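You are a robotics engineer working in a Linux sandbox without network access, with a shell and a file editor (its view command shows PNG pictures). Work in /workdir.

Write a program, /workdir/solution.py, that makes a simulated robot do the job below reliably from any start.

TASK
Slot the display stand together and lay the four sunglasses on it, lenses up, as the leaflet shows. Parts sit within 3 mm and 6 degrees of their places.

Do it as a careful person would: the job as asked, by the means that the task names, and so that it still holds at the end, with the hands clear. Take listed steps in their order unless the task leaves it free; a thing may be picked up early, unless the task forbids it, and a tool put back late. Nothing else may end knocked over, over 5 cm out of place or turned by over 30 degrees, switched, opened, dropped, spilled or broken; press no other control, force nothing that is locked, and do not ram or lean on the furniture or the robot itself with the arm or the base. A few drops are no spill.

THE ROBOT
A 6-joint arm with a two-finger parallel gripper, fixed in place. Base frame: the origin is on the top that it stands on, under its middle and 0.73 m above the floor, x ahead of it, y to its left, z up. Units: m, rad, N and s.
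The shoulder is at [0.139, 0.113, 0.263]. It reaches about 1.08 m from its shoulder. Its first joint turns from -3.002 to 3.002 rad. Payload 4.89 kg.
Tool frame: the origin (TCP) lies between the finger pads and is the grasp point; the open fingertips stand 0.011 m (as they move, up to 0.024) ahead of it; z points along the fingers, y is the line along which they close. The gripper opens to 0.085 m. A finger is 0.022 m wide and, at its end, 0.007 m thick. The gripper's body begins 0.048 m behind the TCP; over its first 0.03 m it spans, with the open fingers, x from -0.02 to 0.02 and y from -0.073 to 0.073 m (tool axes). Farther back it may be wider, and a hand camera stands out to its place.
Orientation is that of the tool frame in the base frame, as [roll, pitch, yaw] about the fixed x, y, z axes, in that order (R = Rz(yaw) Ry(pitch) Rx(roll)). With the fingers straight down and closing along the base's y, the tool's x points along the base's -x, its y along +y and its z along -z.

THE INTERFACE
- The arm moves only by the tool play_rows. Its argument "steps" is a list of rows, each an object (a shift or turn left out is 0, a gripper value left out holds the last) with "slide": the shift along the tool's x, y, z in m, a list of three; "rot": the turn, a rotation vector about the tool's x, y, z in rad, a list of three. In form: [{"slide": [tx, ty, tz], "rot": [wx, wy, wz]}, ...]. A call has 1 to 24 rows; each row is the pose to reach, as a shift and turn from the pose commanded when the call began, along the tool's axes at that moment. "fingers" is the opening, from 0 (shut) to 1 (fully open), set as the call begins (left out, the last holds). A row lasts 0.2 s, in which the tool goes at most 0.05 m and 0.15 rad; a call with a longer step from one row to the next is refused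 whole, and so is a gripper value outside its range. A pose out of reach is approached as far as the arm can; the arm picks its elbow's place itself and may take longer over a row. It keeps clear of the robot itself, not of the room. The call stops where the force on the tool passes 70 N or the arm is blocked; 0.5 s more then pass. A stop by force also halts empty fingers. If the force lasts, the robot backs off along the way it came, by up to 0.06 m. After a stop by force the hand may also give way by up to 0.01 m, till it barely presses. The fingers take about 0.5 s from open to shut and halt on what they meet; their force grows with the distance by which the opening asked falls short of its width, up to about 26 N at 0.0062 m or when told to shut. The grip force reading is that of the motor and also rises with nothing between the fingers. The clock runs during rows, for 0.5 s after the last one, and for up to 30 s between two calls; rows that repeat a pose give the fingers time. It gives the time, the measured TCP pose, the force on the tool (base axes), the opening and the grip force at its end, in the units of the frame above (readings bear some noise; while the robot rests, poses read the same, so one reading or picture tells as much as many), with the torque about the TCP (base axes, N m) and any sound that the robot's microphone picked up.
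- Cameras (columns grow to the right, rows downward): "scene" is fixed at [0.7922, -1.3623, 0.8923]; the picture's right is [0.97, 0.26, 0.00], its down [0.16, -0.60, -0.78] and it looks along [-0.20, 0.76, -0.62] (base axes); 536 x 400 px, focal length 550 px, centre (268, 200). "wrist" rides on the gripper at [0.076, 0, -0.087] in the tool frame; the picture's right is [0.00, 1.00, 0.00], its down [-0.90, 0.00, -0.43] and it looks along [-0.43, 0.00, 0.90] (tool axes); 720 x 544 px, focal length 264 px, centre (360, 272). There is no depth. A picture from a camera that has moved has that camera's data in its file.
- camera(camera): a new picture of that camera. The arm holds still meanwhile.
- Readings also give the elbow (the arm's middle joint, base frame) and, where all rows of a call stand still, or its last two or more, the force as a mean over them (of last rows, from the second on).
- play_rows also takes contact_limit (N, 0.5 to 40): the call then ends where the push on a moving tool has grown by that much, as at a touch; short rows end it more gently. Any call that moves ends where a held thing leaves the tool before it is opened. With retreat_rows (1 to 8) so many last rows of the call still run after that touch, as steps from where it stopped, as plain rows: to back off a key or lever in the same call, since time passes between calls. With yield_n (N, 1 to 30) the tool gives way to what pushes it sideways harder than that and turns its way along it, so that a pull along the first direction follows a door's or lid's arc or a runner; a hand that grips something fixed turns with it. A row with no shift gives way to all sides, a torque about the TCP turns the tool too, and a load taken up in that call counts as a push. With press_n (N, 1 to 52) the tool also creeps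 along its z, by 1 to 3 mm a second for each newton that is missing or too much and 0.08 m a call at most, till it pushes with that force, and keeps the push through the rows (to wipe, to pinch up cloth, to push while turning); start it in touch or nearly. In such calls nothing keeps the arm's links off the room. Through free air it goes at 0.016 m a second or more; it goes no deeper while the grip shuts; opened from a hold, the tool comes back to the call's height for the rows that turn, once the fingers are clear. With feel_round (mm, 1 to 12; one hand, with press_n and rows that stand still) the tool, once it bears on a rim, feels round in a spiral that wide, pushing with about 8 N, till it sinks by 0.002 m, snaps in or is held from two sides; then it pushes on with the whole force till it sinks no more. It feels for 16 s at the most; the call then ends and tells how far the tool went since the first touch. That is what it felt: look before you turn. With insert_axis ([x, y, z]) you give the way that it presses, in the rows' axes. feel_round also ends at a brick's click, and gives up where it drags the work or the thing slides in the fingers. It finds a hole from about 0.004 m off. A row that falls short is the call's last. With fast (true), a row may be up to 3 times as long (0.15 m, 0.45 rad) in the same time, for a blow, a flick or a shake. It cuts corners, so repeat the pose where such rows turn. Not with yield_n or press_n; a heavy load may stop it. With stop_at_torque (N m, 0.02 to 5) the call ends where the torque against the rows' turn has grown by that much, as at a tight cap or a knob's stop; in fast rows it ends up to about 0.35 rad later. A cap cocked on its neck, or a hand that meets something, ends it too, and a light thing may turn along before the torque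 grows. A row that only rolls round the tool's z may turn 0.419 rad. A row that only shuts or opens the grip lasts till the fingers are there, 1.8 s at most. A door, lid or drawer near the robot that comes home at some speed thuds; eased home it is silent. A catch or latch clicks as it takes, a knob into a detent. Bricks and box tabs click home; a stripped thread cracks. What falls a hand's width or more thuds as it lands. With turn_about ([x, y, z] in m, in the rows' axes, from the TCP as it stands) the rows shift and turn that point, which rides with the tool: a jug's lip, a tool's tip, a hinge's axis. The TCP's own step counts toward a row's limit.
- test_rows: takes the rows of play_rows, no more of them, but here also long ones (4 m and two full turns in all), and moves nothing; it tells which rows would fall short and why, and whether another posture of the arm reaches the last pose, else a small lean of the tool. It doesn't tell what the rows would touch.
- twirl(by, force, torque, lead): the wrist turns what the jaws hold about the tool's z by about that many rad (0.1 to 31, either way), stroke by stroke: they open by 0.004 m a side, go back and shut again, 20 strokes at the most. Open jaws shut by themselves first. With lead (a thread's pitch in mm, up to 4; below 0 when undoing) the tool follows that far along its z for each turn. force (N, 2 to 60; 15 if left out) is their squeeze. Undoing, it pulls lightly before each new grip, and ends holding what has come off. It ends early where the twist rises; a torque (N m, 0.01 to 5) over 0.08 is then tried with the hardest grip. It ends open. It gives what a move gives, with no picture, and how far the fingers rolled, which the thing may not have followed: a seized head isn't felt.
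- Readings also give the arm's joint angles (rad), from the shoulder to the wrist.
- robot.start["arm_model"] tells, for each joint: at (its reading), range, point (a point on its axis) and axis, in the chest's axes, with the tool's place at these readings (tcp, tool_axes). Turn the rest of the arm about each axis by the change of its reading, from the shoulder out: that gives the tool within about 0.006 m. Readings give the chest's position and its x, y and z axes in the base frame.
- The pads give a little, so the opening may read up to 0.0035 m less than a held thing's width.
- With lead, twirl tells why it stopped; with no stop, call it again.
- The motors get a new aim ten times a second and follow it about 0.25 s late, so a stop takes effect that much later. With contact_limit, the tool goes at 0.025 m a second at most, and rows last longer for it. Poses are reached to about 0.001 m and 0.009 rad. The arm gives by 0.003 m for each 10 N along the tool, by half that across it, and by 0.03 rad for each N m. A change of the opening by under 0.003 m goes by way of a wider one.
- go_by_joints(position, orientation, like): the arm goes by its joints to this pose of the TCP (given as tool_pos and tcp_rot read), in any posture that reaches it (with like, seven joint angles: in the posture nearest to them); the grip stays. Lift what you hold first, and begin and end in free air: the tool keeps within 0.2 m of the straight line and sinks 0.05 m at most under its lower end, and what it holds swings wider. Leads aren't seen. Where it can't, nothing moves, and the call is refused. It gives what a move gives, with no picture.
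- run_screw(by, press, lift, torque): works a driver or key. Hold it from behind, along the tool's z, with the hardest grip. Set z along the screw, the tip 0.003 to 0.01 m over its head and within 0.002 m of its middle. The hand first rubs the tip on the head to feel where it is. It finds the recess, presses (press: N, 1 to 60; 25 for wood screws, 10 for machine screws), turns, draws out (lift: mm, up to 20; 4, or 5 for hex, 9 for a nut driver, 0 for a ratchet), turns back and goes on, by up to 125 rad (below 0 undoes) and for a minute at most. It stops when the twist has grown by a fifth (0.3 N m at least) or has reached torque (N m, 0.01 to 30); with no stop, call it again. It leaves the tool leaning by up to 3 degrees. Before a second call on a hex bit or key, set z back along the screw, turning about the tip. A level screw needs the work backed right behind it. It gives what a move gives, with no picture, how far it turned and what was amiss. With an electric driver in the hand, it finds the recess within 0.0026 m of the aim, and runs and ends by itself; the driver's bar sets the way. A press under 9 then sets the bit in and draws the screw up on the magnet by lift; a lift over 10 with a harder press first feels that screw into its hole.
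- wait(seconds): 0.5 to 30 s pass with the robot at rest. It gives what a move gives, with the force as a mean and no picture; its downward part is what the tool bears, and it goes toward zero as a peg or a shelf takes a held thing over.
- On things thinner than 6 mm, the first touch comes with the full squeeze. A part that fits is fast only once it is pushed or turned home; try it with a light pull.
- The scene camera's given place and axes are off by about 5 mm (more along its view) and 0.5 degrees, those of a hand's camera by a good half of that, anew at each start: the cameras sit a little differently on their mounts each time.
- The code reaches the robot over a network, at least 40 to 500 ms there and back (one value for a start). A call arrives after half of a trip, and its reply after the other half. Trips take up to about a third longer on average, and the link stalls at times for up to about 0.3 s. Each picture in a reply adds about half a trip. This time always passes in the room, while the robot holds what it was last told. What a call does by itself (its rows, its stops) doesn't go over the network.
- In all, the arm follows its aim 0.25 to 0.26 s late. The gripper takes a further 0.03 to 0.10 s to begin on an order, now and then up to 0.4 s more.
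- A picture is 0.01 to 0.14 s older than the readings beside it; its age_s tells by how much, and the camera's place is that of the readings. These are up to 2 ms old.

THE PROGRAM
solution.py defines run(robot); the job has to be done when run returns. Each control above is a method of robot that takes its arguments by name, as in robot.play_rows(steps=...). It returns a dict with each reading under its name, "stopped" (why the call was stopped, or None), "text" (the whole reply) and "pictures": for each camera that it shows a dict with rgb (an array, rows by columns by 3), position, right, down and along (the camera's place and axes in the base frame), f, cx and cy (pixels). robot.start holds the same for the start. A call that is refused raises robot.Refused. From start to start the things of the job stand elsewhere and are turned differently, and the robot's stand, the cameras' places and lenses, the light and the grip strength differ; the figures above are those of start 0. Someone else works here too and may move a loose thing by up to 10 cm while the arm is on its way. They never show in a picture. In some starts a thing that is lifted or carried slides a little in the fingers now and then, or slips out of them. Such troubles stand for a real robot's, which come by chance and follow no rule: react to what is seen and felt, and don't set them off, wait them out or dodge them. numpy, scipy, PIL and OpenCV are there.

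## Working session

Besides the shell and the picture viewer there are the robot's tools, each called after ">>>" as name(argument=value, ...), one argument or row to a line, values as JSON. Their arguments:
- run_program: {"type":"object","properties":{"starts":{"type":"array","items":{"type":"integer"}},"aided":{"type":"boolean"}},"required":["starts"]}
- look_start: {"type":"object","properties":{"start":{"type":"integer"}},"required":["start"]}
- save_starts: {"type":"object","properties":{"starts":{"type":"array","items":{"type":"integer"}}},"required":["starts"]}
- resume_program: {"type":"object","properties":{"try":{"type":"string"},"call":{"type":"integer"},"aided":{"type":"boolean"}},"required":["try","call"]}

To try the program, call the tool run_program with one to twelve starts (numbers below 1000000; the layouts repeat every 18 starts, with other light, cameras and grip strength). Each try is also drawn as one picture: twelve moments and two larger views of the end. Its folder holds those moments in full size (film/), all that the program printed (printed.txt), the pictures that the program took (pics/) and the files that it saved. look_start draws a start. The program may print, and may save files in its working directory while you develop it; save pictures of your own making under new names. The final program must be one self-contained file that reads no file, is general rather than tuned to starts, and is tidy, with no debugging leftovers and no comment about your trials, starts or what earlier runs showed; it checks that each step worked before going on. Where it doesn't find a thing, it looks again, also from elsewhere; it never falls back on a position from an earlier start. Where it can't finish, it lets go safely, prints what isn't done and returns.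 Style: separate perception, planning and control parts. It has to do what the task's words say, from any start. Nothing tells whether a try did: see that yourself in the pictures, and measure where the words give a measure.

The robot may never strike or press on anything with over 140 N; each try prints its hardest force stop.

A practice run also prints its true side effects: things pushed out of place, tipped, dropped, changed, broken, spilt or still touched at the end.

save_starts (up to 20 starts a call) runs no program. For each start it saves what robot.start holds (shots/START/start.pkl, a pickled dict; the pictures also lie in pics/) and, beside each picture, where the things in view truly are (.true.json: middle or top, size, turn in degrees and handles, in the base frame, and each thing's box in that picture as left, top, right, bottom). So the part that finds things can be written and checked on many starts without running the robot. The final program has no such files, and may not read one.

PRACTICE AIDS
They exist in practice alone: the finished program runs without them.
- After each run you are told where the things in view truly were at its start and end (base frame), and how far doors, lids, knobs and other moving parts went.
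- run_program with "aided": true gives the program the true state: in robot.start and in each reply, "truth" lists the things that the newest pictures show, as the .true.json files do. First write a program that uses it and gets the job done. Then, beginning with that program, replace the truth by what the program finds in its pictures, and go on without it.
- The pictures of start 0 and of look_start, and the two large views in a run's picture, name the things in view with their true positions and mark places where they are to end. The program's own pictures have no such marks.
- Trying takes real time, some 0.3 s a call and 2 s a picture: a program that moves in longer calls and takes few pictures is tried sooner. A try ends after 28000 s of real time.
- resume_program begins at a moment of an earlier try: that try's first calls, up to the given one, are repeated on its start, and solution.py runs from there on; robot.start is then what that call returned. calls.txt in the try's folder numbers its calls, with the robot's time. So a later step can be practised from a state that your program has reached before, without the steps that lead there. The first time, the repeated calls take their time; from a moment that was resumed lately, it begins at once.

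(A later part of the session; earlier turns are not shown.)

>>> run_program(
  starts=[0],
  aided=true,
)

```text
start 0: the program ran to its end; ended at 344 s after 124 calls; force stops 2, the hardest at 81 N; side effects: none; picture: runs/009_start0/film.png
truly, at the start (base frame, m): stand base middle [0.474, -0.379, 0.009], turned 88.0 degrees; stepped cheek middle [0.426, -0.081, 0.057], turned 83.0 degrees; forked post middle [0.598, -0.095, 0.075], turned 83.0 degrees; stepped cheek middle [0.43, -0.045, 0.057], turned 83.0 degrees; forked post middle [0.605, -0.039, 0.075], turned 83.0 degrees; mirror sign middle [0.453, -0.01, 0.054], turned 173.0 degrees; front rail middle [0.533, -0.707, 0.018], turned 180.0 degrees; shelf board middle [0.518, -0.61, 0.015], turned 177.0 degrees; white sunglasses middle [0.542, -0.157, 0.013], turned -176.0 degrees; front rail middle [0.361, -0.705, 0.018], turned 180.0 degrees; shelf board middle [0.333, -0.6, 0.015], turned 177.0 degrees; green sunglasses middle [0.335, -0.231, 0.013], turned 175.0 degrees; front rail middle [0.534, -0.671, 0.018], turned 180.0 degrees; shelf board middle [0.523, -0.531, 0.015], turned 177.0 degrees; purple sunglasses middle [0.495, -0.228, 0.013], turned 178.0 degrees; front rail middle [0.362, -0.669, 0.018], turned 180.0 degrees
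truly, at the end (base frame, m): stand base middle [0.47, -0.376, 0.009], turned 88.0 degrees; stepped cheek middle [0.478, -0.426, 0.057], turned 88.0 degrees; forked post middle [0.343, -0.447, 0.091], turned 87.0 degrees; stepped cheek middle [0.483, -0.327, 0.057], turned 88.0 degrees; forked post middle [0.605, -0.039, 0.075], turned 83.0 degrees; mirror sign middle [0.453, -0.01, 0.054], turned 173.0 degrees; front rail middle [0.533, -0.707, 0.018], turned 179.0 degrees; shelf board middle [0.518, -0.61, 0.015], turned 177.0 degrees; white sunglasses middle [0.542, -0.157, 0.013], turned -176.0 degrees; front rail middle [0.361, -0.705, 0.018], turned 179.0 degrees; shelf board middle [0.333, -0.6, 0.015], turned 177.0 degrees; green sunglasses middle [0.335, -0.231, 0.013], turned 175.0 degrees; front rail middle [0.475, -0.381, 0.089], turned 87.0 degrees; shelf board middle [0.523, -0.531, 0.015], turned 177.0 degrees; purple sunglasses middle [0.495, -0.228, 0.013], turned 178.0 degrees; front rail middle [0.362, -0.669, 0.018], turned 179.0 degrees
 agai ['the tool went since the first touch: [-0.004, -0.0033, -0.0081]', 'stopped in row 2: it sank and bears again, or is held from two sides; the commanded pose is now the measured one']
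grip 0.022 0.022 0.1 [0.1, -0.7, -0.1] [0.03, 0.02, -0.03]
exact [ 0.3  0.1 -0.2] [ 1.58 -0.2   1.91]
grip 0 0.0142 25.4 [-0.1, 0.4, 0.4] [0.01, -0.03, 0.02]
exact [ 0.39 -0.52  0.7 ] [ 1.52 -2.06 -2.79]
  up [ 339.5 -446.8  171.7] err [ 0.39 -0.52  0.7 ] [ 1.52 -2.06 -2.79] [-0.4, -0.4, 0.1] [0.02, -0.04, 0.01] 0.0142  []
feel 0 0 start [-0.11  0.38 18.7 ] [ 1.52 -2.06 -2.79] end [-1.91 -0.42 11.7 ] [ -3.67  -1.85 -10.8 ] t 17.5
    [ 337.2 -446.7  160.7] err [0. 0. 0.] [0. 0. 0.] [0.4, 0.7, 9.2] [0.03, -0.14, 0.02] 0.0142  ['the tool went since the first touch: [-0.0021, -0.0004, -0.002]']
  up [ 335.5 -445.8  167.4] err [-1.7  0.9 -3.6] [9.26 1.61 8.01] [0.1, 0.2, -0.6] [-0.01, 0.0, 0.02] 0.0142  []
feel 1.5 0 start [ 0.19  0.48 14.2 ] [ 5.59 -0.18  6.21] end [-2.51 -0.42 10.2 ] [ 0.42 -6.01 13.21] t 17.3
    [ 336.6 -446.7  159.2] err [0. 0. 0.] [0. 0. 0.] [2.0, 0.2, 7.4] [0.05, -0.16, 0.01] 0.0142  ['the tool went since the first touch: [-0.0028, -0.0003, -0.0017]']
  up [ 337.2 -445.4  166.8] err [ 0.6  1.3 -4.2] [-1.    8.02 -0.  ] [-0.2, 0.3, -0.2] [-0.03, 0.0, 0.01] 0.0142  []
feel 0 1.5 start [-0.51  0.98 14.3 ] [ 7.12 13.74 -4.84] end [-0.91  3.48  8.2 ] [-2.98 16.13 -4.76] t 17.5
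    [ 338.2 -442.8  157.2] err [0. 0. 0.] [0. 0. 0.] [-2.5, -1.4, 9.6] [-0.15, 0.17, 0.0] 0.0142  ['the tool went since the first touch: [-0.0002, 0.0019, -0.0017]']
  up [ 337.6 -441.4  167.2] err [-0.6  1.4 -3.8] [ 8.97 -5.37 -0.12] [-0.6, -0.1, -0.2] [0.01, 0.0, -0.03] 0.0142  []
press 1 1 start [ 0.59  2.78 14.8 ] [10.45 -4.35  4.23] end [0.49 2.48 8.3 ] [ 6.45 -4.22  4.22] t 3.1
    [ 339.6 -443.8  157.3] err [0. 0. 0.] [0. 0. 0.] [0.7, -0.9, 7.7] [-0.03, 0.02, 0.05] 0.0142  []
  up [ 340.2 -443.   167.3] err [ 0.6  0.8 -3.7] [ 4.   -0.13  0.02] [-0.6, 0.2, -0.1] [0.02, 0.0, 0.03] 0.0142  []
feel 0 0 start [ 0.09  0.88 14.3 ] [ 1.4  -5.06 -4.79] end [-2.31 -0.42  6.9 ] [  1.18  -9.06 -20.79] t 17.7
    [ 336.8 -446.7  155.9] err [0. 0. 0.] [0. 0. 0.] [1.2, 1.1, 10.0] [0.02, -0.23, 0.01] 0.0142  ['the tool went since the first touch: [-0.0024, -0.0007, -0.0015]']
grip 0.03 0.03 0.1 [0.2, -0.1, 1.0] [0.02, 0.0, 0.0]
grip 0.085 0.0853 0.1 [0.0, -0.4, -0.4] [0.0, 0.05, -0.02]
exact [-3.82 -4.9   0.  ] [-104.82  -47.28   -6.32]
exact [  1.58 -15.7   -0.  ] [-242.87 -108.55  -27.46]
```

```bash
cd /workdir; grep -v '^exact\|^grip\|^  up' runs/009_start0/printed.txt | head -34 | sed 's/err \[.*\] \[.*\] \(\[.*,.*\] \[.*,.*\] 0\.\)/\1/' | cut -c1-330
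```

```text
feel 0 0 start [ 0.68 -0.21 17.8 ] [-1.52  2.05  1.21] end [-2.22  1.29 -0.9 ] [  5.5   -2.25 -19.79] t 18.5
    [ 454.7 -427.2   87.1] [4.6, 0.6, 5.0] [0.08, 0.03, 0.38] 0.0066  ['the tool went since the first touch: [-0.0027, 0.0013, -0.0014]']
feel 1.5 0 start [-0.32  0.59 15.4 ] [-3.69 -2.88  6.2 ] end [-1.32  3.99 -1.3 ] [-24.32   7.89  -0.71] t 7.8
    [ 455.6 -424.5   86.7] [0.4, 0.1, 0.8] [0.03, 0.0, 0.0] 0.006 stopped in row 2: it sank and bears agai ['the tool went since the first touch: [-0.0012, 0.0035, -0.0143]', 'stopped in row 2: it sank and bears again, or is held from two sides; the commanded pose is now the measured one']
feel 0 1.5 start [-0.62  1.19 17.6 ] [-3.59  0.13  0.21] end [0.18 1.29 4.2 ] [  7.44 -30.31  -4.66] t 3.8
    [ 457.1 -427.2   92.2] [1.0, -0.4, 0.1] [0.03, 0.06, -0.02] 0.006 stopped in row 2: it sank and bears agai ['the tool went since the first touch: [0.0003, -0.0003, -0.008]', 'stopped in row 2: it sank and bears again, or is held from two sides; the commanded pose is now the measured one']
feel -1 -1 start [-1.12 -0.81 18.7 ] [ 1.36 -6.06 -4.79] end [-0.72  2.39 -1.8 ] [-6.07 14.24 -2.75] t 8.9
    [ 456.2 -426.1   86.2] [0.1, -0.2, 0.9] [-0.03, -0.12, -0.02] 0.006 stopped in row 2: it sank and bears agai ['the tool went since the first touch: [0.0001, 0.0037, -0.0157]', 'stopped in row 2: it sank and bears again, or is held from two sides; the commanded pose is now the measured one']
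feel 0 0 start [ 0.18  0.49 17.4 ] [-1.52  2.06 -1.79] end [ 0.08  2.69 -2.1 ] [-6.59  0.25 -2.79] t 7.5
    [ 457.  -425.8   85.9] [0.6, 1.1, 0.5] [0.02, 0.09, 0.09] 0.006 stopped in row 2: it sank and bears agai ['the tool went since the first touch: [-0.0008, 0.0027, -0.0142]', 'stopped in row 2: it sank and bears again, or is held from two sides; the commanded pose is now the measured one']
yield 0 1 start [ 0.2   2.25 17.5 ] [ 3.48 -3.13 -2.79] end [-0.8   1.65  4.5 ] [  6.79 -22.26  -0.71] t 3.2
    [ 459.7 -326.9   92.5] [-0.7, -0.1, 0.5] [-0.02, 0.0, 0.01] 0.0061 stopped in row 13: the force on the tool []
press 0 1 start [ 0.3   0.75 18.  ] [ 0.52 -2.02 -1.79] end [-0.7   1.35  4.1 ] [ 10.06 -14.38  -2.72] t 3.1
    [ 459.8 -327.2   92.1] [0.5, -1.0, 4.6] [-0.04, 0.0, 0.01] 0.0061  []
press 1 0 start [ 1.7   0.55 16.6 ] [ 0.67  1.98 -2.79] end [ 3.5   0.15 12.6 ] [-1.25  9.05 -4.79] t 3.1
    [ 464.  -328.4  100.6] [1.2, -0.5, 5.7] [-0.02, 0.12, -0.06] 0.0061  []
plain 0 1 start [ 0.5   1.15 15.3 ] [ 3.45 -4.12  3.21] end [ 0.6   0.55 12.4 ] [ 1.45 -4.05  3.21] t 1.9
    [ 461.1 -328.   100.4] [0.8, -0.4, 2.9] [0.06, 0.28, -0.02] 0.0061 stopped in row 6: the force on the tool  []
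plain 1 0 start [ 0.8   0.55 18.3 ] [ 3.45 -4.12  3.21] end [ 0.8   0.05 12.4 ] [ 3.45 -4.12  3.21] t 2.1
    [ 461.3 -328.5  100.4] [-0.6, -0.6, 0.8] [-0.01, -0.3, 0.02] 0.0061 stopped in row 7: the force on the tool  []
feel 0 0 start [-0.1   1.15 17.4 ] [ 3.45 -4.12  3.21] end [-0.9   3.65 -1.8 ] [-15.77  -4.42  -2.83] t 8.8
    [ 459.6 -324.9   86.2] [-0.1, -0.1, 0.1] [0.01, -0.08, 0.02] 0.0061 stopped in row 2: it sank and bears agai ['the tool went since the first touch: [-0.0011, 0.0026, -0.0142]', 'stopped in row 2: it sank and bears again, or is held from two sides; the commanded pose is now the measured one']
feel 0 0 start [ 0.3  -1.15 18.4 ] [-0.06 -1.59 -1.  ] end [-0.8  -2.55  6.7 ] [-4.94  1.77 -1.  ] t 4.1
    [ 478.4 -381.8  114.7] [-0.1, 0.1, 0.3] [0.03, 0.0, -0.02] 0.0058 stopped in row 2: it sank and bears agai ['the tool went since the first touch: [-0.0012, -0.0008, -0.007]', 'stopped in row 2: it sank and bears again, or is held from two sides; the commanded pose is now the measured one']
feel 1.5 0 start [ 1.5   0.05 17.7 ] [-4.94  1.77 -1.  ] end [-0.5   0.25 -0.4 ] [-4.98  0.77 -1.  ] t 4.6
    [ 478.7 -379.   107.6] [0.4, -1.3, 0.3] [-0.05, 0.01, 0.01] 0.0058 stopped in row 2: it sank and bears agai ['the tool went since the first touch: [-0.0017, 0.0005, -0.0139]', 'stopped in row 2: it sank and bears again, or is held from two sides; the commanded pose is now the measured one']
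feel 0 1.5 start [ 0.5   1.35 18.5 ] [-4.98  0.77 -1.  ] end [-1.5   1.75 -0.6 ] [-0.02 -0.41 -3.  ] t 4.8
    [ 477.7 -377.5  107.4] [0.5, 0.7, 0.0] [-0.01, 0.0, 0.02] 0.0058 stopped in row 2: it sank and bears agai ['the tool went since the first touch: [-0.002, 0.0009, -0.007]', 'stopped in row 2: it sank and bears again, or is held from two sides; the commanded pose is now the measured one']
feel -1 -1 start [-2.   -0.65 18.3 ] [-0.02 -0.41 -3.  ] end [-6.5  -0.15  6.2 ] [ -7.27  -6.3  -10.97] t 10.1
    [ 472.7 -379.4  114.2] [1.5, -0.1, 0.2] [-0.04, -0.06, 0.07] 0.0058 stopped in row 2: it sank and bears agai ['the tool went since the first touch: [-0.0049, 0.0011, -0.0003]', 'stopped in row 2: it sank and bears again, or is held from two sides; the commanded pose is now the measured one']
press 1 0 start [ 1.2  -0.35 18.2 ] [ 1.86 -3.66 -3.  ] end [ 1.3  -0.75 13.1 ] [-4.79  5.78 -3.01] t 3.1
    [ 480.5 -380.   121.1] [-0.4, 0.1, 9.8] [-0.12, 0.02, 0.03] 0.0058  []
press 0 1 start [ 0.2   2.05 15.  ] [ 5.94 -1.82 -3.  ] end [0.2  1.45 6.2 ] [-3.13 -3.48 -3.99] t 3.0
    [ 479.4 -377.8  114.2] [-2.3, 0.5, 10.6] [0.08, 0.06, -0.01] 0.0058  []
```

```bash
cd /workdir; ls; ls tmp runs; cat tmp/lib.py; cat tmp/arm2.py
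```

```text
pics
runs
shots
solution.py
start0
tmp
runs:
002_start1
003_start0
004_start0
005_start0
006_start0
007_start0
008_start0
009_start0

tmp:
a.png
arm0.py
arm1.py
arm2.py
b.png
cal0.pkl
fit0.py
lib.py
m1.py
m2.py
m3.py
rect.py
scenes0.png
scenes1.png
show.py
import json,pickle,numpy as np,cv2,glob,os
def loadpic(path):
    d=json.load(open(path[:-4]+'.json'))
    d={k:(np.array(v) if isinstance(v,list) else v) for k,v in d.items()}
    d['rgb']=cv2.imread(path)[:,:,::-1].copy()
    return d
def ray(p,u,v):
    return p['along']+p['right']*(u-p['cx'])/p['f']+p['down']*(v-p['cy'])/p['f']
def hit(p,u,v,z):
    r=ray(p,u,v); return p['position']+r*(z-p['position'][2])/r[2]
def proj(p,X):
    d=np.asarray(X)-p['position']; z=d@p['along']
    return np.stack([p['cx']+p['f']*(d@p['right'])/z,p['cy']+p['f']*(d@p['down'])/z],-1)
import numpy as np, pickle
from scipy.spatial.transform import Rotation as Rot
np.set_printoptions(precision=2,suppress=True,linewidth=150)
def Rz(a): return Rot.from_euler('z',a).as_matrix()
def down(yaw=0.0,pitch=0.0,roll=0.0):
    return Rz(yaw)@Rot.from_euler('yx',[pitch,roll]).as_matrix()@np.diag([-1.,1,-1])
def tip(w): return .011+np.sqrt(.0575**2-(w/2-.0057)**2)-.044
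class Arm:
    def __init__(s,robot):
        s.r=robot; s.take(robot.start); s.log=[]; s.p=s.mp.copy(); s.R=s.mR.copy()
    def take(s,o):
        s.o=o; s.mp=np.array(o['tool_pos']); s.mR=Rot.from_euler('xyz',o['tcp_rot']).as_matrix(); return o
    def go(s,p,R=None,step=0.045,turn=0.14,ease=0,hold=0,**kw):
        R=s.R if R is None else R; p=np.array(p,float)
        d=p-s.p; w=Rot.from_matrix(R@s.R.T).as_rotvec(); L=max(np.linalg.norm(d)/step,np.linalg.norm(w)/turn,1e-9)
        rest=[0.0]; k=0
        while rest[-1]<L:
            rest.append(rest[-1]+min(1,0.03*1.6**k if ease else 1)); k+=1
        fr=[1-r/rest[-1] for r in rest[-2::-1]]+[1]*hold
        p0,R0=s.p,s.R
        for i in range(0,len(fr),24):
            P=[(p0+d*f,Rot.from_rotvec(w*f).as_matrix()@R0) for f in fr[i:i+24]]
            o=s.take(s.r.play_rows(steps=[{'slide':list(s.R.T@(a-s.p)),'rot':list(Rot.from_matrix(s.R.T@b).as_rotvec())} for a,b in P],**kw))
            if o['stopped']:
                f=(s.mp-p0)@d/max(d@d,1e-12); s.p=p0+d*f; s.R=Rot.from_rotvec(w*f).as_matrix()@R0; return o
            s.p,s.R=P[-1]
        return o
    def err(s,p,R): return (s.mp-p)*1000,Rot.from_matrix(s.mR@R.T).as_rotvec()*1000
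    def exact(s,p,R=None,**kw):
        s.go(p,R,ease=1,hold=1,**kw); print('exact',*s.err(s.p,s.R))
    def grip(s,w,n=2):
        o=s.take(s.r.play_rows(steps=[{}]*n,fingers=w/0.085)); print('grip',w,o['gripper_width'],o['grasp_force'],o['force'],o['ft_torque']); return o
    def say(s,t):
        print(t,s.mp*1000,'err',*s.err(s.p,s.R),s.o['force'],s.o['ft_torque'],s.o['gripper_width'],(s.o['stopped'] or '')[:40],[l for l in s.o['text'].split('\n') if l.split(':')[0] not in ('clock','tool_pos','tcp_rot','force','ft_torque','gripper_width','grasp_force','joint angles','elbow','chest position','chest axes',"joints allow a turn about the tool's z of",'mean force') and 'as much as was asked' not in l])
    def pic(s,tag,c='wrist'):
        o=s.r.camera(camera=c); s.log.append(dict(tag=tag,pic=o['pictures'][c],o={k:v for k,v in s.o.items()},truth=o.get('truth')))
        return o
    def save(s): pickle.dump(s.log,open('log.pkl','wb'))
B=np.array([0.4749,-0.3791,0]); by=-0.0358; Z=np.array([0,0,1.])
def base(u,v,z): return B+Rz(by)@np.array([u,v,0])+[0,0,z]
```

```bash
cd /workdir; cat tmp/fit0.py; cat tmp/m2.py; cat tmp/show.py; cat solution.py
```

```text
import sys; sys.path.insert(0,'tmp')
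from lib import *
from scipy.spatial.transform import Rotation as Rot
from scipy.optimize import least_squares
from scipy.ndimage import map_coordinates
def rectsegs(x0,x1,y0,y1,z):
    c=[(x0,y0,z),(x1,y0,z),(x1,y1,z),(x0,y1,z)]
    return [(c[i],c[(i+1)%4]) for i in range(4)]
def base_segs(g):
    hu,hv,hs,g0,g1,gv,gw,grow=g
    S=rectsegs(-.148-grow,.148+grow,-.09-grow,.09+grow,.018)
    for s in(-1,1):
        S+=rectsegs(hu-hs/2,hu+hs/2,s*hv-hs/2,s*hv+hs/2,.018)+rectsegs(g0,g1,s*gv-gw/2,s*gv+gw/2,.018)
    return np.array(S)
def samp(S,sp=0.004):
    I=[];T=[]
    for i,(a,b) in enumerate(S):
        L=np.linalg.norm(b-a); n=max(2,int(L/sp))
        for t in np.linspace(0.0015/L,1-0.0015/L,n): I.append(i);T.append(t)
    return np.array(I),np.array(T)
def pts(S,I,T): return S[I,0]+(S[I,1]-S[I,0])*T[:,None]
def search(img,q,n,reach):
    s=np.arange(-reach-1,reach+1.01,0.25); t=np.stack([-n[:,1],n[:,0]],1)
    prof=0
    for k in(-1,0,1):
        xy=q[:,None]+n[:,None]*s[None,:,None]+k*t[:,None]
        prof=prof+cv2.remap(img,xy[...,0].astype(np.float32),xy[...,1].astype(np.float32),cv2.INTER_CUBIC)/3
    g=np.linalg.norm(prof[:,4:]-prof[:,:-4],axis=2); s=s[2:-2]
    w=g*np.exp(-0.5*(s/reach)**2)
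    j=np.clip(w.argmax(1),1,len(s)-2); r=np.arange(len(q))
    a,b,c=g[r,j-1],g[r,j],g[r,j+1]
    d=np.clip(0.5*(a-c)/np.minimum(a-2*b+c,-1e-6),-2,2)
    return s[j]+0.25*d,b
GM=np.zeros((544,720),np.uint8)
cv2.fillPoly(GM,[np.array([(0,544),(0,480),(80,405),(160,390),(235,315),(275,315),(275,365),(245,440),(260,470),(290,460),(440,460),(480,470),(480,430),(448,365),(448,315),(488,315),(560,390),(640,405),(720,470),(720,544)])],1)
def project(C,c,X,f=264.4,k1=0,pp=(0,0)):
    d=(X-c)@C; x=d[:,:2]/d[:,2:]
    x=x*(1+k1*(x**2).sum(1,keepdims=True))
    return x*f+[359.5+pp[0],271.5+pp[1]],d[:,2]
def cam(p,m,dv=np.zeros(3)):
    C=np.stack([p['right'],p['down'],p['along']],1); U,_,V=np.linalg.svd(C); C=U@V
    return C@Rot.from_rotvec(m[3:6]).as_matrix(),p['position']+C@m[:3]+dv
if __name__=='__main__':
    L=pickle.load(open('runs/005_start0/log.pkl','rb'))[:11]
    P=[o['pictures']['wrist'] for o in L]; imgs=[p['rgb'].astype(np.float32) for p in P]
    g0=np.array([-.133,.072,.015,-.1185,.1385,.05,.007,0])
    I,T=samp(base_segs(g0))
    x=np.r_[0.474,-0.379,np.radians(-2),np.zeros(6),g0,264.4,0,0,0,np.zeros(33)]
    def model(x,k,dt=0):
        X=pts(base_segs(x[9:17]),I,T+dt)@Rot.from_euler('z',x[2]).as_matrix().T+[x[0],x[1],0]
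        return project(*cam(P[k],x[3:9],x[21+3*k:24+3*k]),X,x[17],x[18],x[19:21])
    def fit(x,free,reaches,prior=0.0):
        for reach in reaches:
            obs=[]
            for k in range(11):
                q,z=model(x,k); t=model(x,k,1e-3)[0]-q; t/=np.linalg.norm(t,axis=1,keepdims=True); n=np.stack([-t[:,1],t[:,0]],1)
                ok=(z>0.02)&(q[:,0]>8)&(q[:,0]<712)&(q[:,1]>8)&(q[:,1]<536)
                ok[ok]&=GM[q[ok,1].astype(int),q[ok,0].astype(int)]==0
                d,s=search(imgs[k],np.where(ok[:,None],q,0),n,reach); ok&=s>8
                obs.append((ok,q+n*d[:,None],n))
            def res(y):
                z=x.copy(); z[free]=y
                return np.concatenate([((model(z,k)[0]-o[1])*o[2]).sum(1)[o[0]] for k,o in enumerate(obs)]+[z[21:]*prior])
            r=least_squares(res,x[free],loss='soft_l1' if reach>3 else 'cauchy',f_scale=0.4,x_scale='jac',max_nfev=15); x=x.copy(); x[free]=r.x
        print('mad',np.median(abs(r.fun)),len(r.fun)); return x
    np.set_printoptions(precision=4,suppress=True,linewidth=150)
    x=fit(x,list(range(9)),[8,5,3,2]); print(x[:9])
    x=fit(x,list(range(17)),[2,2]); print(x[:17])
    x2=fit(x,list(range(19)),[2,2]); print(x2[:21])
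    x2=fit(x2,list(range(21)),[2,2]); print(x2[:21])
    x3=fit(x,list(range(17))+list(range(21,54)),[3,2,2],prior=300); print(x3[:21]); print(x3[21:].reshape(-1,3)*1000)
    x3=fit(x3,list(range(54)),[2,2],prior=300); print(x3[:21]); print(x3[21:].reshape(-1,3)*1000)
    pickle.dump(x,open('tmp/cal0.pkl','wb'))
import sys; sys.path.insert(0,'tmp')
from m1 import *
L=pickle.load(open('runs/005_start0/log.pkl','rb')); P=[o['pictures']['wrist'] for o in L]
def generic(segf,x,views,free,reaches,sp=0.002):
    I,T=samp(segf(x),sp); imgs={k:P[k]['rgb'].astype(np.float32) for k in views}
    m=pickle.load(open('tmp/cal0.pkl','rb'))[3:9]
    def model(x,k,dt=0): return project(*cam(P[k],m),pts(segf(x),I,T+dt))
    for reach in reaches:
        obs={}
        for k in views:
            q,z=model(x,k); t=model(x,k,1e-3)[0]-q; t/=np.linalg.norm(t,axis=1,keepdims=True); n=np.stack([-t[:,1],t[:,0]],1)
            ok=(z>0.02)&(q[:,0]>8)&(q[:,0]<712)&(q[:,1]>8)&(q[:,1]<536)
            ok[ok]&=GM[q[ok,1].astype(int),q[ok,0].astype(int)]==0
            d,s=search(imgs[k],np.where(ok[:,None],q,0),n,reach); ok&=s>8
            obs[k]=(ok,q+n*d[:,None],n)
        def res(y):
            z=x.copy(); z[free]=y
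            return np.concatenate([((model(z,k)[0]-o[1])*o[2]).sum(1)[o[0]] for k,o in obs.items()])
        r=least_squares(res,x[free],loss='cauchy',f_scale=0.5,x_scale='jac',max_nfev=15); x=x.copy(); x[free]=r.x
    print('mad',np.median(abs(r.fun)),len(r.fun)); return x
def place(S,x): return np.array(S)@(Rot.from_euler('xz',[x[3],x[2]]).as_matrix()).T+[x[0],x[1],0]
def cheek(x):
    back,front,pitch,top,rise,n0,n1,nd,t0,t1,th=x[4:15]
    S=[]
    for y in (-0.003,0.003):
        for k in range(4):
            f=front-k*pitch; z=top-(3-k)*rise; b=back if k==3 else f-pitch
            H=[((b,z),(f-t0,z)),((f-t1,z),(f-n0,z)),((f-t0+.001,z+th),(f-t1-.001,z+th))]
            V=[((f,z),(f,z-0.018)),((f-n0,z),(f-n0,z-nd)),((f-n1,z),(f-n1,z-nd)),((f-n0,z-nd),(f-n1,z-nd)),((f-t0,z),(f-t0,z+.004)),((f-t1,z),(f-t1,z+.004))]
            if k==3: V.append(((b,z),(b,0.02)))
            for a,c in (H+V if y<0 else H): S.append(((a[0],y,a[1]),(c[0],y,c[1])))
    return place(S,x)
np.set_printoptions(precision=4,suppress=True,linewidth=150)
if __name__=='__main__':
    x=np.array([0.426,-0.081,np.radians(-7),0,-.128,.128,.063,.105,.022,.0108,.004,.007,.044,.028,.005])
    x=generic(cheek,x,[11,12,13,14,15],[0,1,2,3],[5,3,2]); print(x)
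    x=generic(cheek,x,[11,12,13,14,15],[0,1,2,3]+list(range(5,15)),[2,2,2]); print(x)
    L3=[loadpic(f'runs/003_start0/pics/{k:03d}_wrist.png') for k in (27,29,32,34,36,39)]; n=len(P); P+=L3
    def board(x):
        l,w,su,sv,sw,sl,z=x[4:11]
        S=rectsegs(-l/2,l/2,-w/2,w/2,z)
        for s in(-1,1): S+=rectsegs(s*su-sw/2,s*su+sw/2,sv-sl/2,sv+sl/2,z)
        return place(S,x)
    for c in ((0.518,-0.61),(0.523,-0.531),(0.333,-0.6),(0.337,-0.521)):
        x=np.array([*c,np.radians(-3),0,.156,.05,.05,0,.007,.017,.018])
        x=generic(board,x,range(n,n+6),[0,1,2],[5,3,2]); x=generic(board,x,range(n,n+6),[0,1,2,4,5,6,7,8,9,10],[2,2,2]); print(x)
    a=np.radians(-7.2); ex=np.array([np.cos(a),np.sin(a),0]); ey=np.array([-np.sin(a),np.cos(a),0]); ez=np.array([0,0,1.])
    c=np.array([0.598,-0.095,0])-ey*0.007
    ims=[grid(rect(P[k],c+ex*-0.025+ez*0.16,ex,-ez,0.05,0.06,0.0001),-0.025,0.16,0.0001) for k in(14,15)]
    c=np.array([0.453,-0.010,0])-ey*0.002
    im2=grid(rect(P[13],c+ex*-0.1+ez*0.11,ex,-ez,0.2,0.1,0.0002),-0.1,0.11,0.0002)
    cv2.imwrite('tmp/a.png',np.clip(np.vstack([np.hstack(ims),im2])[:,:,::-1]*1.4,0,255).astype(np.uint8))
import sys,pickle,cv2,numpy as np
L=pickle.load(open(sys.argv[1]+'/log.pkl','rb')); ks=[int(k) for k in sys.argv[2:]]
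ims=[]
for k in ks:
    im=L[k]['pic']['rgb']; im=cv2.resize(im,(720,544))[:440].copy(); cv2.putText(im,f"{k} {L[k]['tag']}",(5,430),0,0.6,(255,255,0),2); ims.append(cv2.resize(im,None,fx=0.74,fy=0.74,interpolation=cv2.INTER_AREA))
while len(ims)%3: ims.append(ims[0]*0)
cv2.imwrite('tmp/a.png',np.vstack([np.hstack(ims[i:i+3]) for i in range(0,len(ims),3)])[:,:,::-1])
import numpy as np, pickle
from scipy.spatial.transform import Rotation as Rot
np.set_printoptions(precision=2,suppress=True,linewidth=150)
def Rz(a): return Rot.from_euler('z',a).as_matrix()
def down(yaw=0.0,pitch=0.0,roll=0.0):
    return Rz(yaw)@Rot.from_euler('yx',[pitch,roll]).as_matrix()@np.diag([-1.,1,-1])
def tip(w): return .011+np.sqrt(.0575**2-(w/2-.0057)**2)-.044
class Arm:
    def __init__(s,robot):
        s.r=robot; s.take(robot.start); s.log=[]; s.p=s.mp.copy(); s.R=s.mR.copy()
    def take(s,o):
        s.o=o; s.mp=np.array(o['tool_pos']); s.mR=Rot.from_euler('xyz',o['tcp_rot']).as_matrix(); return o
    def go(s,p,R=None,step=0.045,turn=0.14,ease=0,hold=0,**kw):
        R=s.R if R is None else R; p=np.array(p,float)
        d=p-s.p; w=Rot.from_matrix(R@s.R.T).as_rotvec(); L=max(np.linalg.norm(d)/step,np.linalg.norm(w)/turn,1e-9)
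        rest=[0.0]; k=0
        while rest[-1]<L:
            rest.append(rest[-1]+min(1,0.03*1.6**k if ease else 1)); k+=1
        fr=[1-r/rest[-1] for r in rest[-2::-1]]+[1]*hold
        p0,R0=s.p,s.R
        for i in range(0,len(fr),24):
            P=[(p0+d*f,Rot.from_rotvec(w*f).as_matrix()@R0) for f in fr[i:i+24]]
            o=s.take(s.r.play_rows(steps=[{'slide':list(s.R.T@(a-s.p)),'rot':list(Rot.from_matrix(s.R.T@b).as_rotvec())} for a,b in P],**kw))
            if o['stopped']:
                f=(s.mp-p0)@d/max(d@d,1e-12); s.p=p0+d*f; s.R=Rot.from_rotvec(w*f).as_matrix()@R0; return o
            s.p,s.R=P[-1]
        return o
    def err(s,p,R): return (s.mp-p)*1000,Rot.from_matrix(s.mR@R.T).as_rotvec()*1000
    def exact(s,p,R=None,**kw):
        s.go(p,R,ease=1,hold=1,**kw); print('exact',*s.err(s.p,s.R))
    def grip(s,w,n=2):
        o=s.take(s.r.play_rows(steps=[{}]*n,fingers=w/0.085)); print('grip',w,o['gripper_width'],o['grasp_force'],o['force'],o['ft_torque']); return o
    def say(s,t):
        print(t,s.mp*1000,'err',*s.err(s.p,s.R),s.o['force'],s.o['ft_torque'],s.o['gripper_width'],(s.o['stopped'] or '')[:40],[l for l in s.o['text'].split('\n') if l.split(':')[0] not in ('clock','tool_pos','tcp_rot','force','ft_torque','gripper_width','grasp_force','joint angles','elbow','chest position','chest axes',"joints allow a turn about the tool's z of",'mean force') and 'as much as was asked' not in l])
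    def pic(s,tag,c='wrist'):
        o=s.r.camera(camera=c); s.log.append(dict(tag=tag,pic=o['pictures'][c],o={k:v for k,v in s.o.items()},truth=o.get('truth')))
        return o
    def save(s): pickle.dump(s.log,open('log.pkl','wb'))
B=np.array([0.4749,-0.3791,0]); by=-0.0358; Z=np.array([0,0,1.])
def base(u,v,z): return B+Rz(by)@np.array([u,v,0])+[0,0,z]
def run(robot):
    a=Arm(robot)
    def still(n=2,**kw):
        o=a.take(robot.play_rows(steps=[{}]*n,**kw)); a.p=a.mp.copy(); a.R=a.mR.copy(); return o
    def trial(t,z,rim,R,offs):
        for mode,du,dv in offs:
            p=t+Rz(by)@[du/1000,dv/1000,0]
            a.go(a.p*[1,1,0]+Z*(rim+0.008),step=0.004); a.say('  up'); a.go(p+Z*(rim+0.004),R,step=0.002,hold=1); e=a.err(t+Z*z,R)
            c0=a.o['clock']
            if mode=='feel': still(press_n=10,feel_round=3)
            if mode=='yield':
                a.go(p+Z*(z-0.002),step=0.0015,yield_n=1,contact_limit=10); a.p=a.mp.copy(); a.R=a.mR.copy()
            if mode=='press': still(12,press_n=8,yield_n=1)
            if mode=='plain': a.go(p+Z*(z-0.003),step=0.002,contact_limit=15)
            print(mode,du,dv,'start',*e,'end',*a.err(t+Z*z,R),'t',round(a.o['clock']-c0,1)); a.say('   ')
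    a.go([0.45,-0.3,0.25],down())
    cy=-0.1265
    for j,v in enumerate((-0.05,0.05)):
        C=np.array([0.4259,-0.0802,0])+Rz(cy)@[0,0.036*j,0]
        g=C+Rz(cy)@[-0.026,0,0]; R=down(cy)
        a.go(g+Z*0.2,R,fingers=0.022/0.085); a.exact(g+Z*0.088,R); a.grip(0)
        a.go(g+Z*0.12,R,step=0.01); a.go(g+Z*0.22,R)
        t=base(0.0098-0.026,v,0); R=down(by)
        a.go(t+Z*0.22,R); a.exact(t+Z*0.11,R); a.pic('over')
        trial(t,0.088,0.102,R,[('feel',0,0),('feel',1.5,0),('feel',0,1.5),('feel',-1,-1),('feel',0,0)] if j==0 else [('yield',0,1),('press',0,1),('press',1,0),('plain',0,1),('plain',1,0),('feel',0,0)])
        a.grip(0.022); a.go(t+Z*0.2,R)
    g=np.array([0.5342,-0.6714,0]); R=down(-0.0087)
    a.go(g+Z*0.2,R); a.exact(g+Z*0.044,R); a.grip(0); a.go(g+Z*0.07,step=0.01); a.go(g+Z*0.2,R)
    R=down(by-np.pi/2); t=base(0.0098+0.1205-0.063*2,0,0); z=0.044+0.020+0.044
    a.go(t+Z*0.2,R); a.exact(t+Z*(z+0.02),R); a.pic('rail over')
    trial(t,z,z+0.014,R,[('feel',0,0),('feel',1.5,0),('feel',0,1.5),('feel',-1,-1),('press',1,0),('press',0,1),('plain',1,0),('feel',0,0)])
    a.grip(0.022); a.go(t+Z*0.24,R); a.pic('rail')
    g=np.array([0.598,-0.095,0]); R=down(cy); z=0.147
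    a.go(g+Z*0.24,R,fingers=0.03/0.085); a.exact(g+Z*z,R); a.grip(0); a.go(g+Z*0.18,step=0.01); a.go(g+Z*0.31,R)
    R=down(by); t=base(-0.1333,-0.072,0)
    a.go(t+Z*0.31,R); a.exact(t+Z*(z+0.024),R); a.pic('post over')
    trial(t,z+0.002,z+0.016,R,[('feel',0,0),('feel',1.5,0),('feel',0,1.5),('press',1,1),('feel',0,0)])
    a.grip(0.03); a.go(t+Z*0.24); a.pic('post')
    R=down(0,np.radians(55)); n=np.array([0.82,0,0.57]); up=np.array([-0.57,0,0.82]); b=np.array([0.233,-0.417,0.0])
    a.go([0.45,-0.25,0.25],down()); a.grip(0.085)
    for pitch,h,d,y in ((30,0.06,0.135,0.15),(30,0.06,0.135,0.17)):
        R=down(0,np.radians(pitch)); c=b+up*h+n*d+[0,y,0]
        a.go(c-R@[0.076,0,-0.087]+Z*0.1,R); a.exact(c-R@[0.076,0,-0.087]+Z*0.015); a.pic('leaflet')
    a.go(a.p+Z*0.15); a.save()
```

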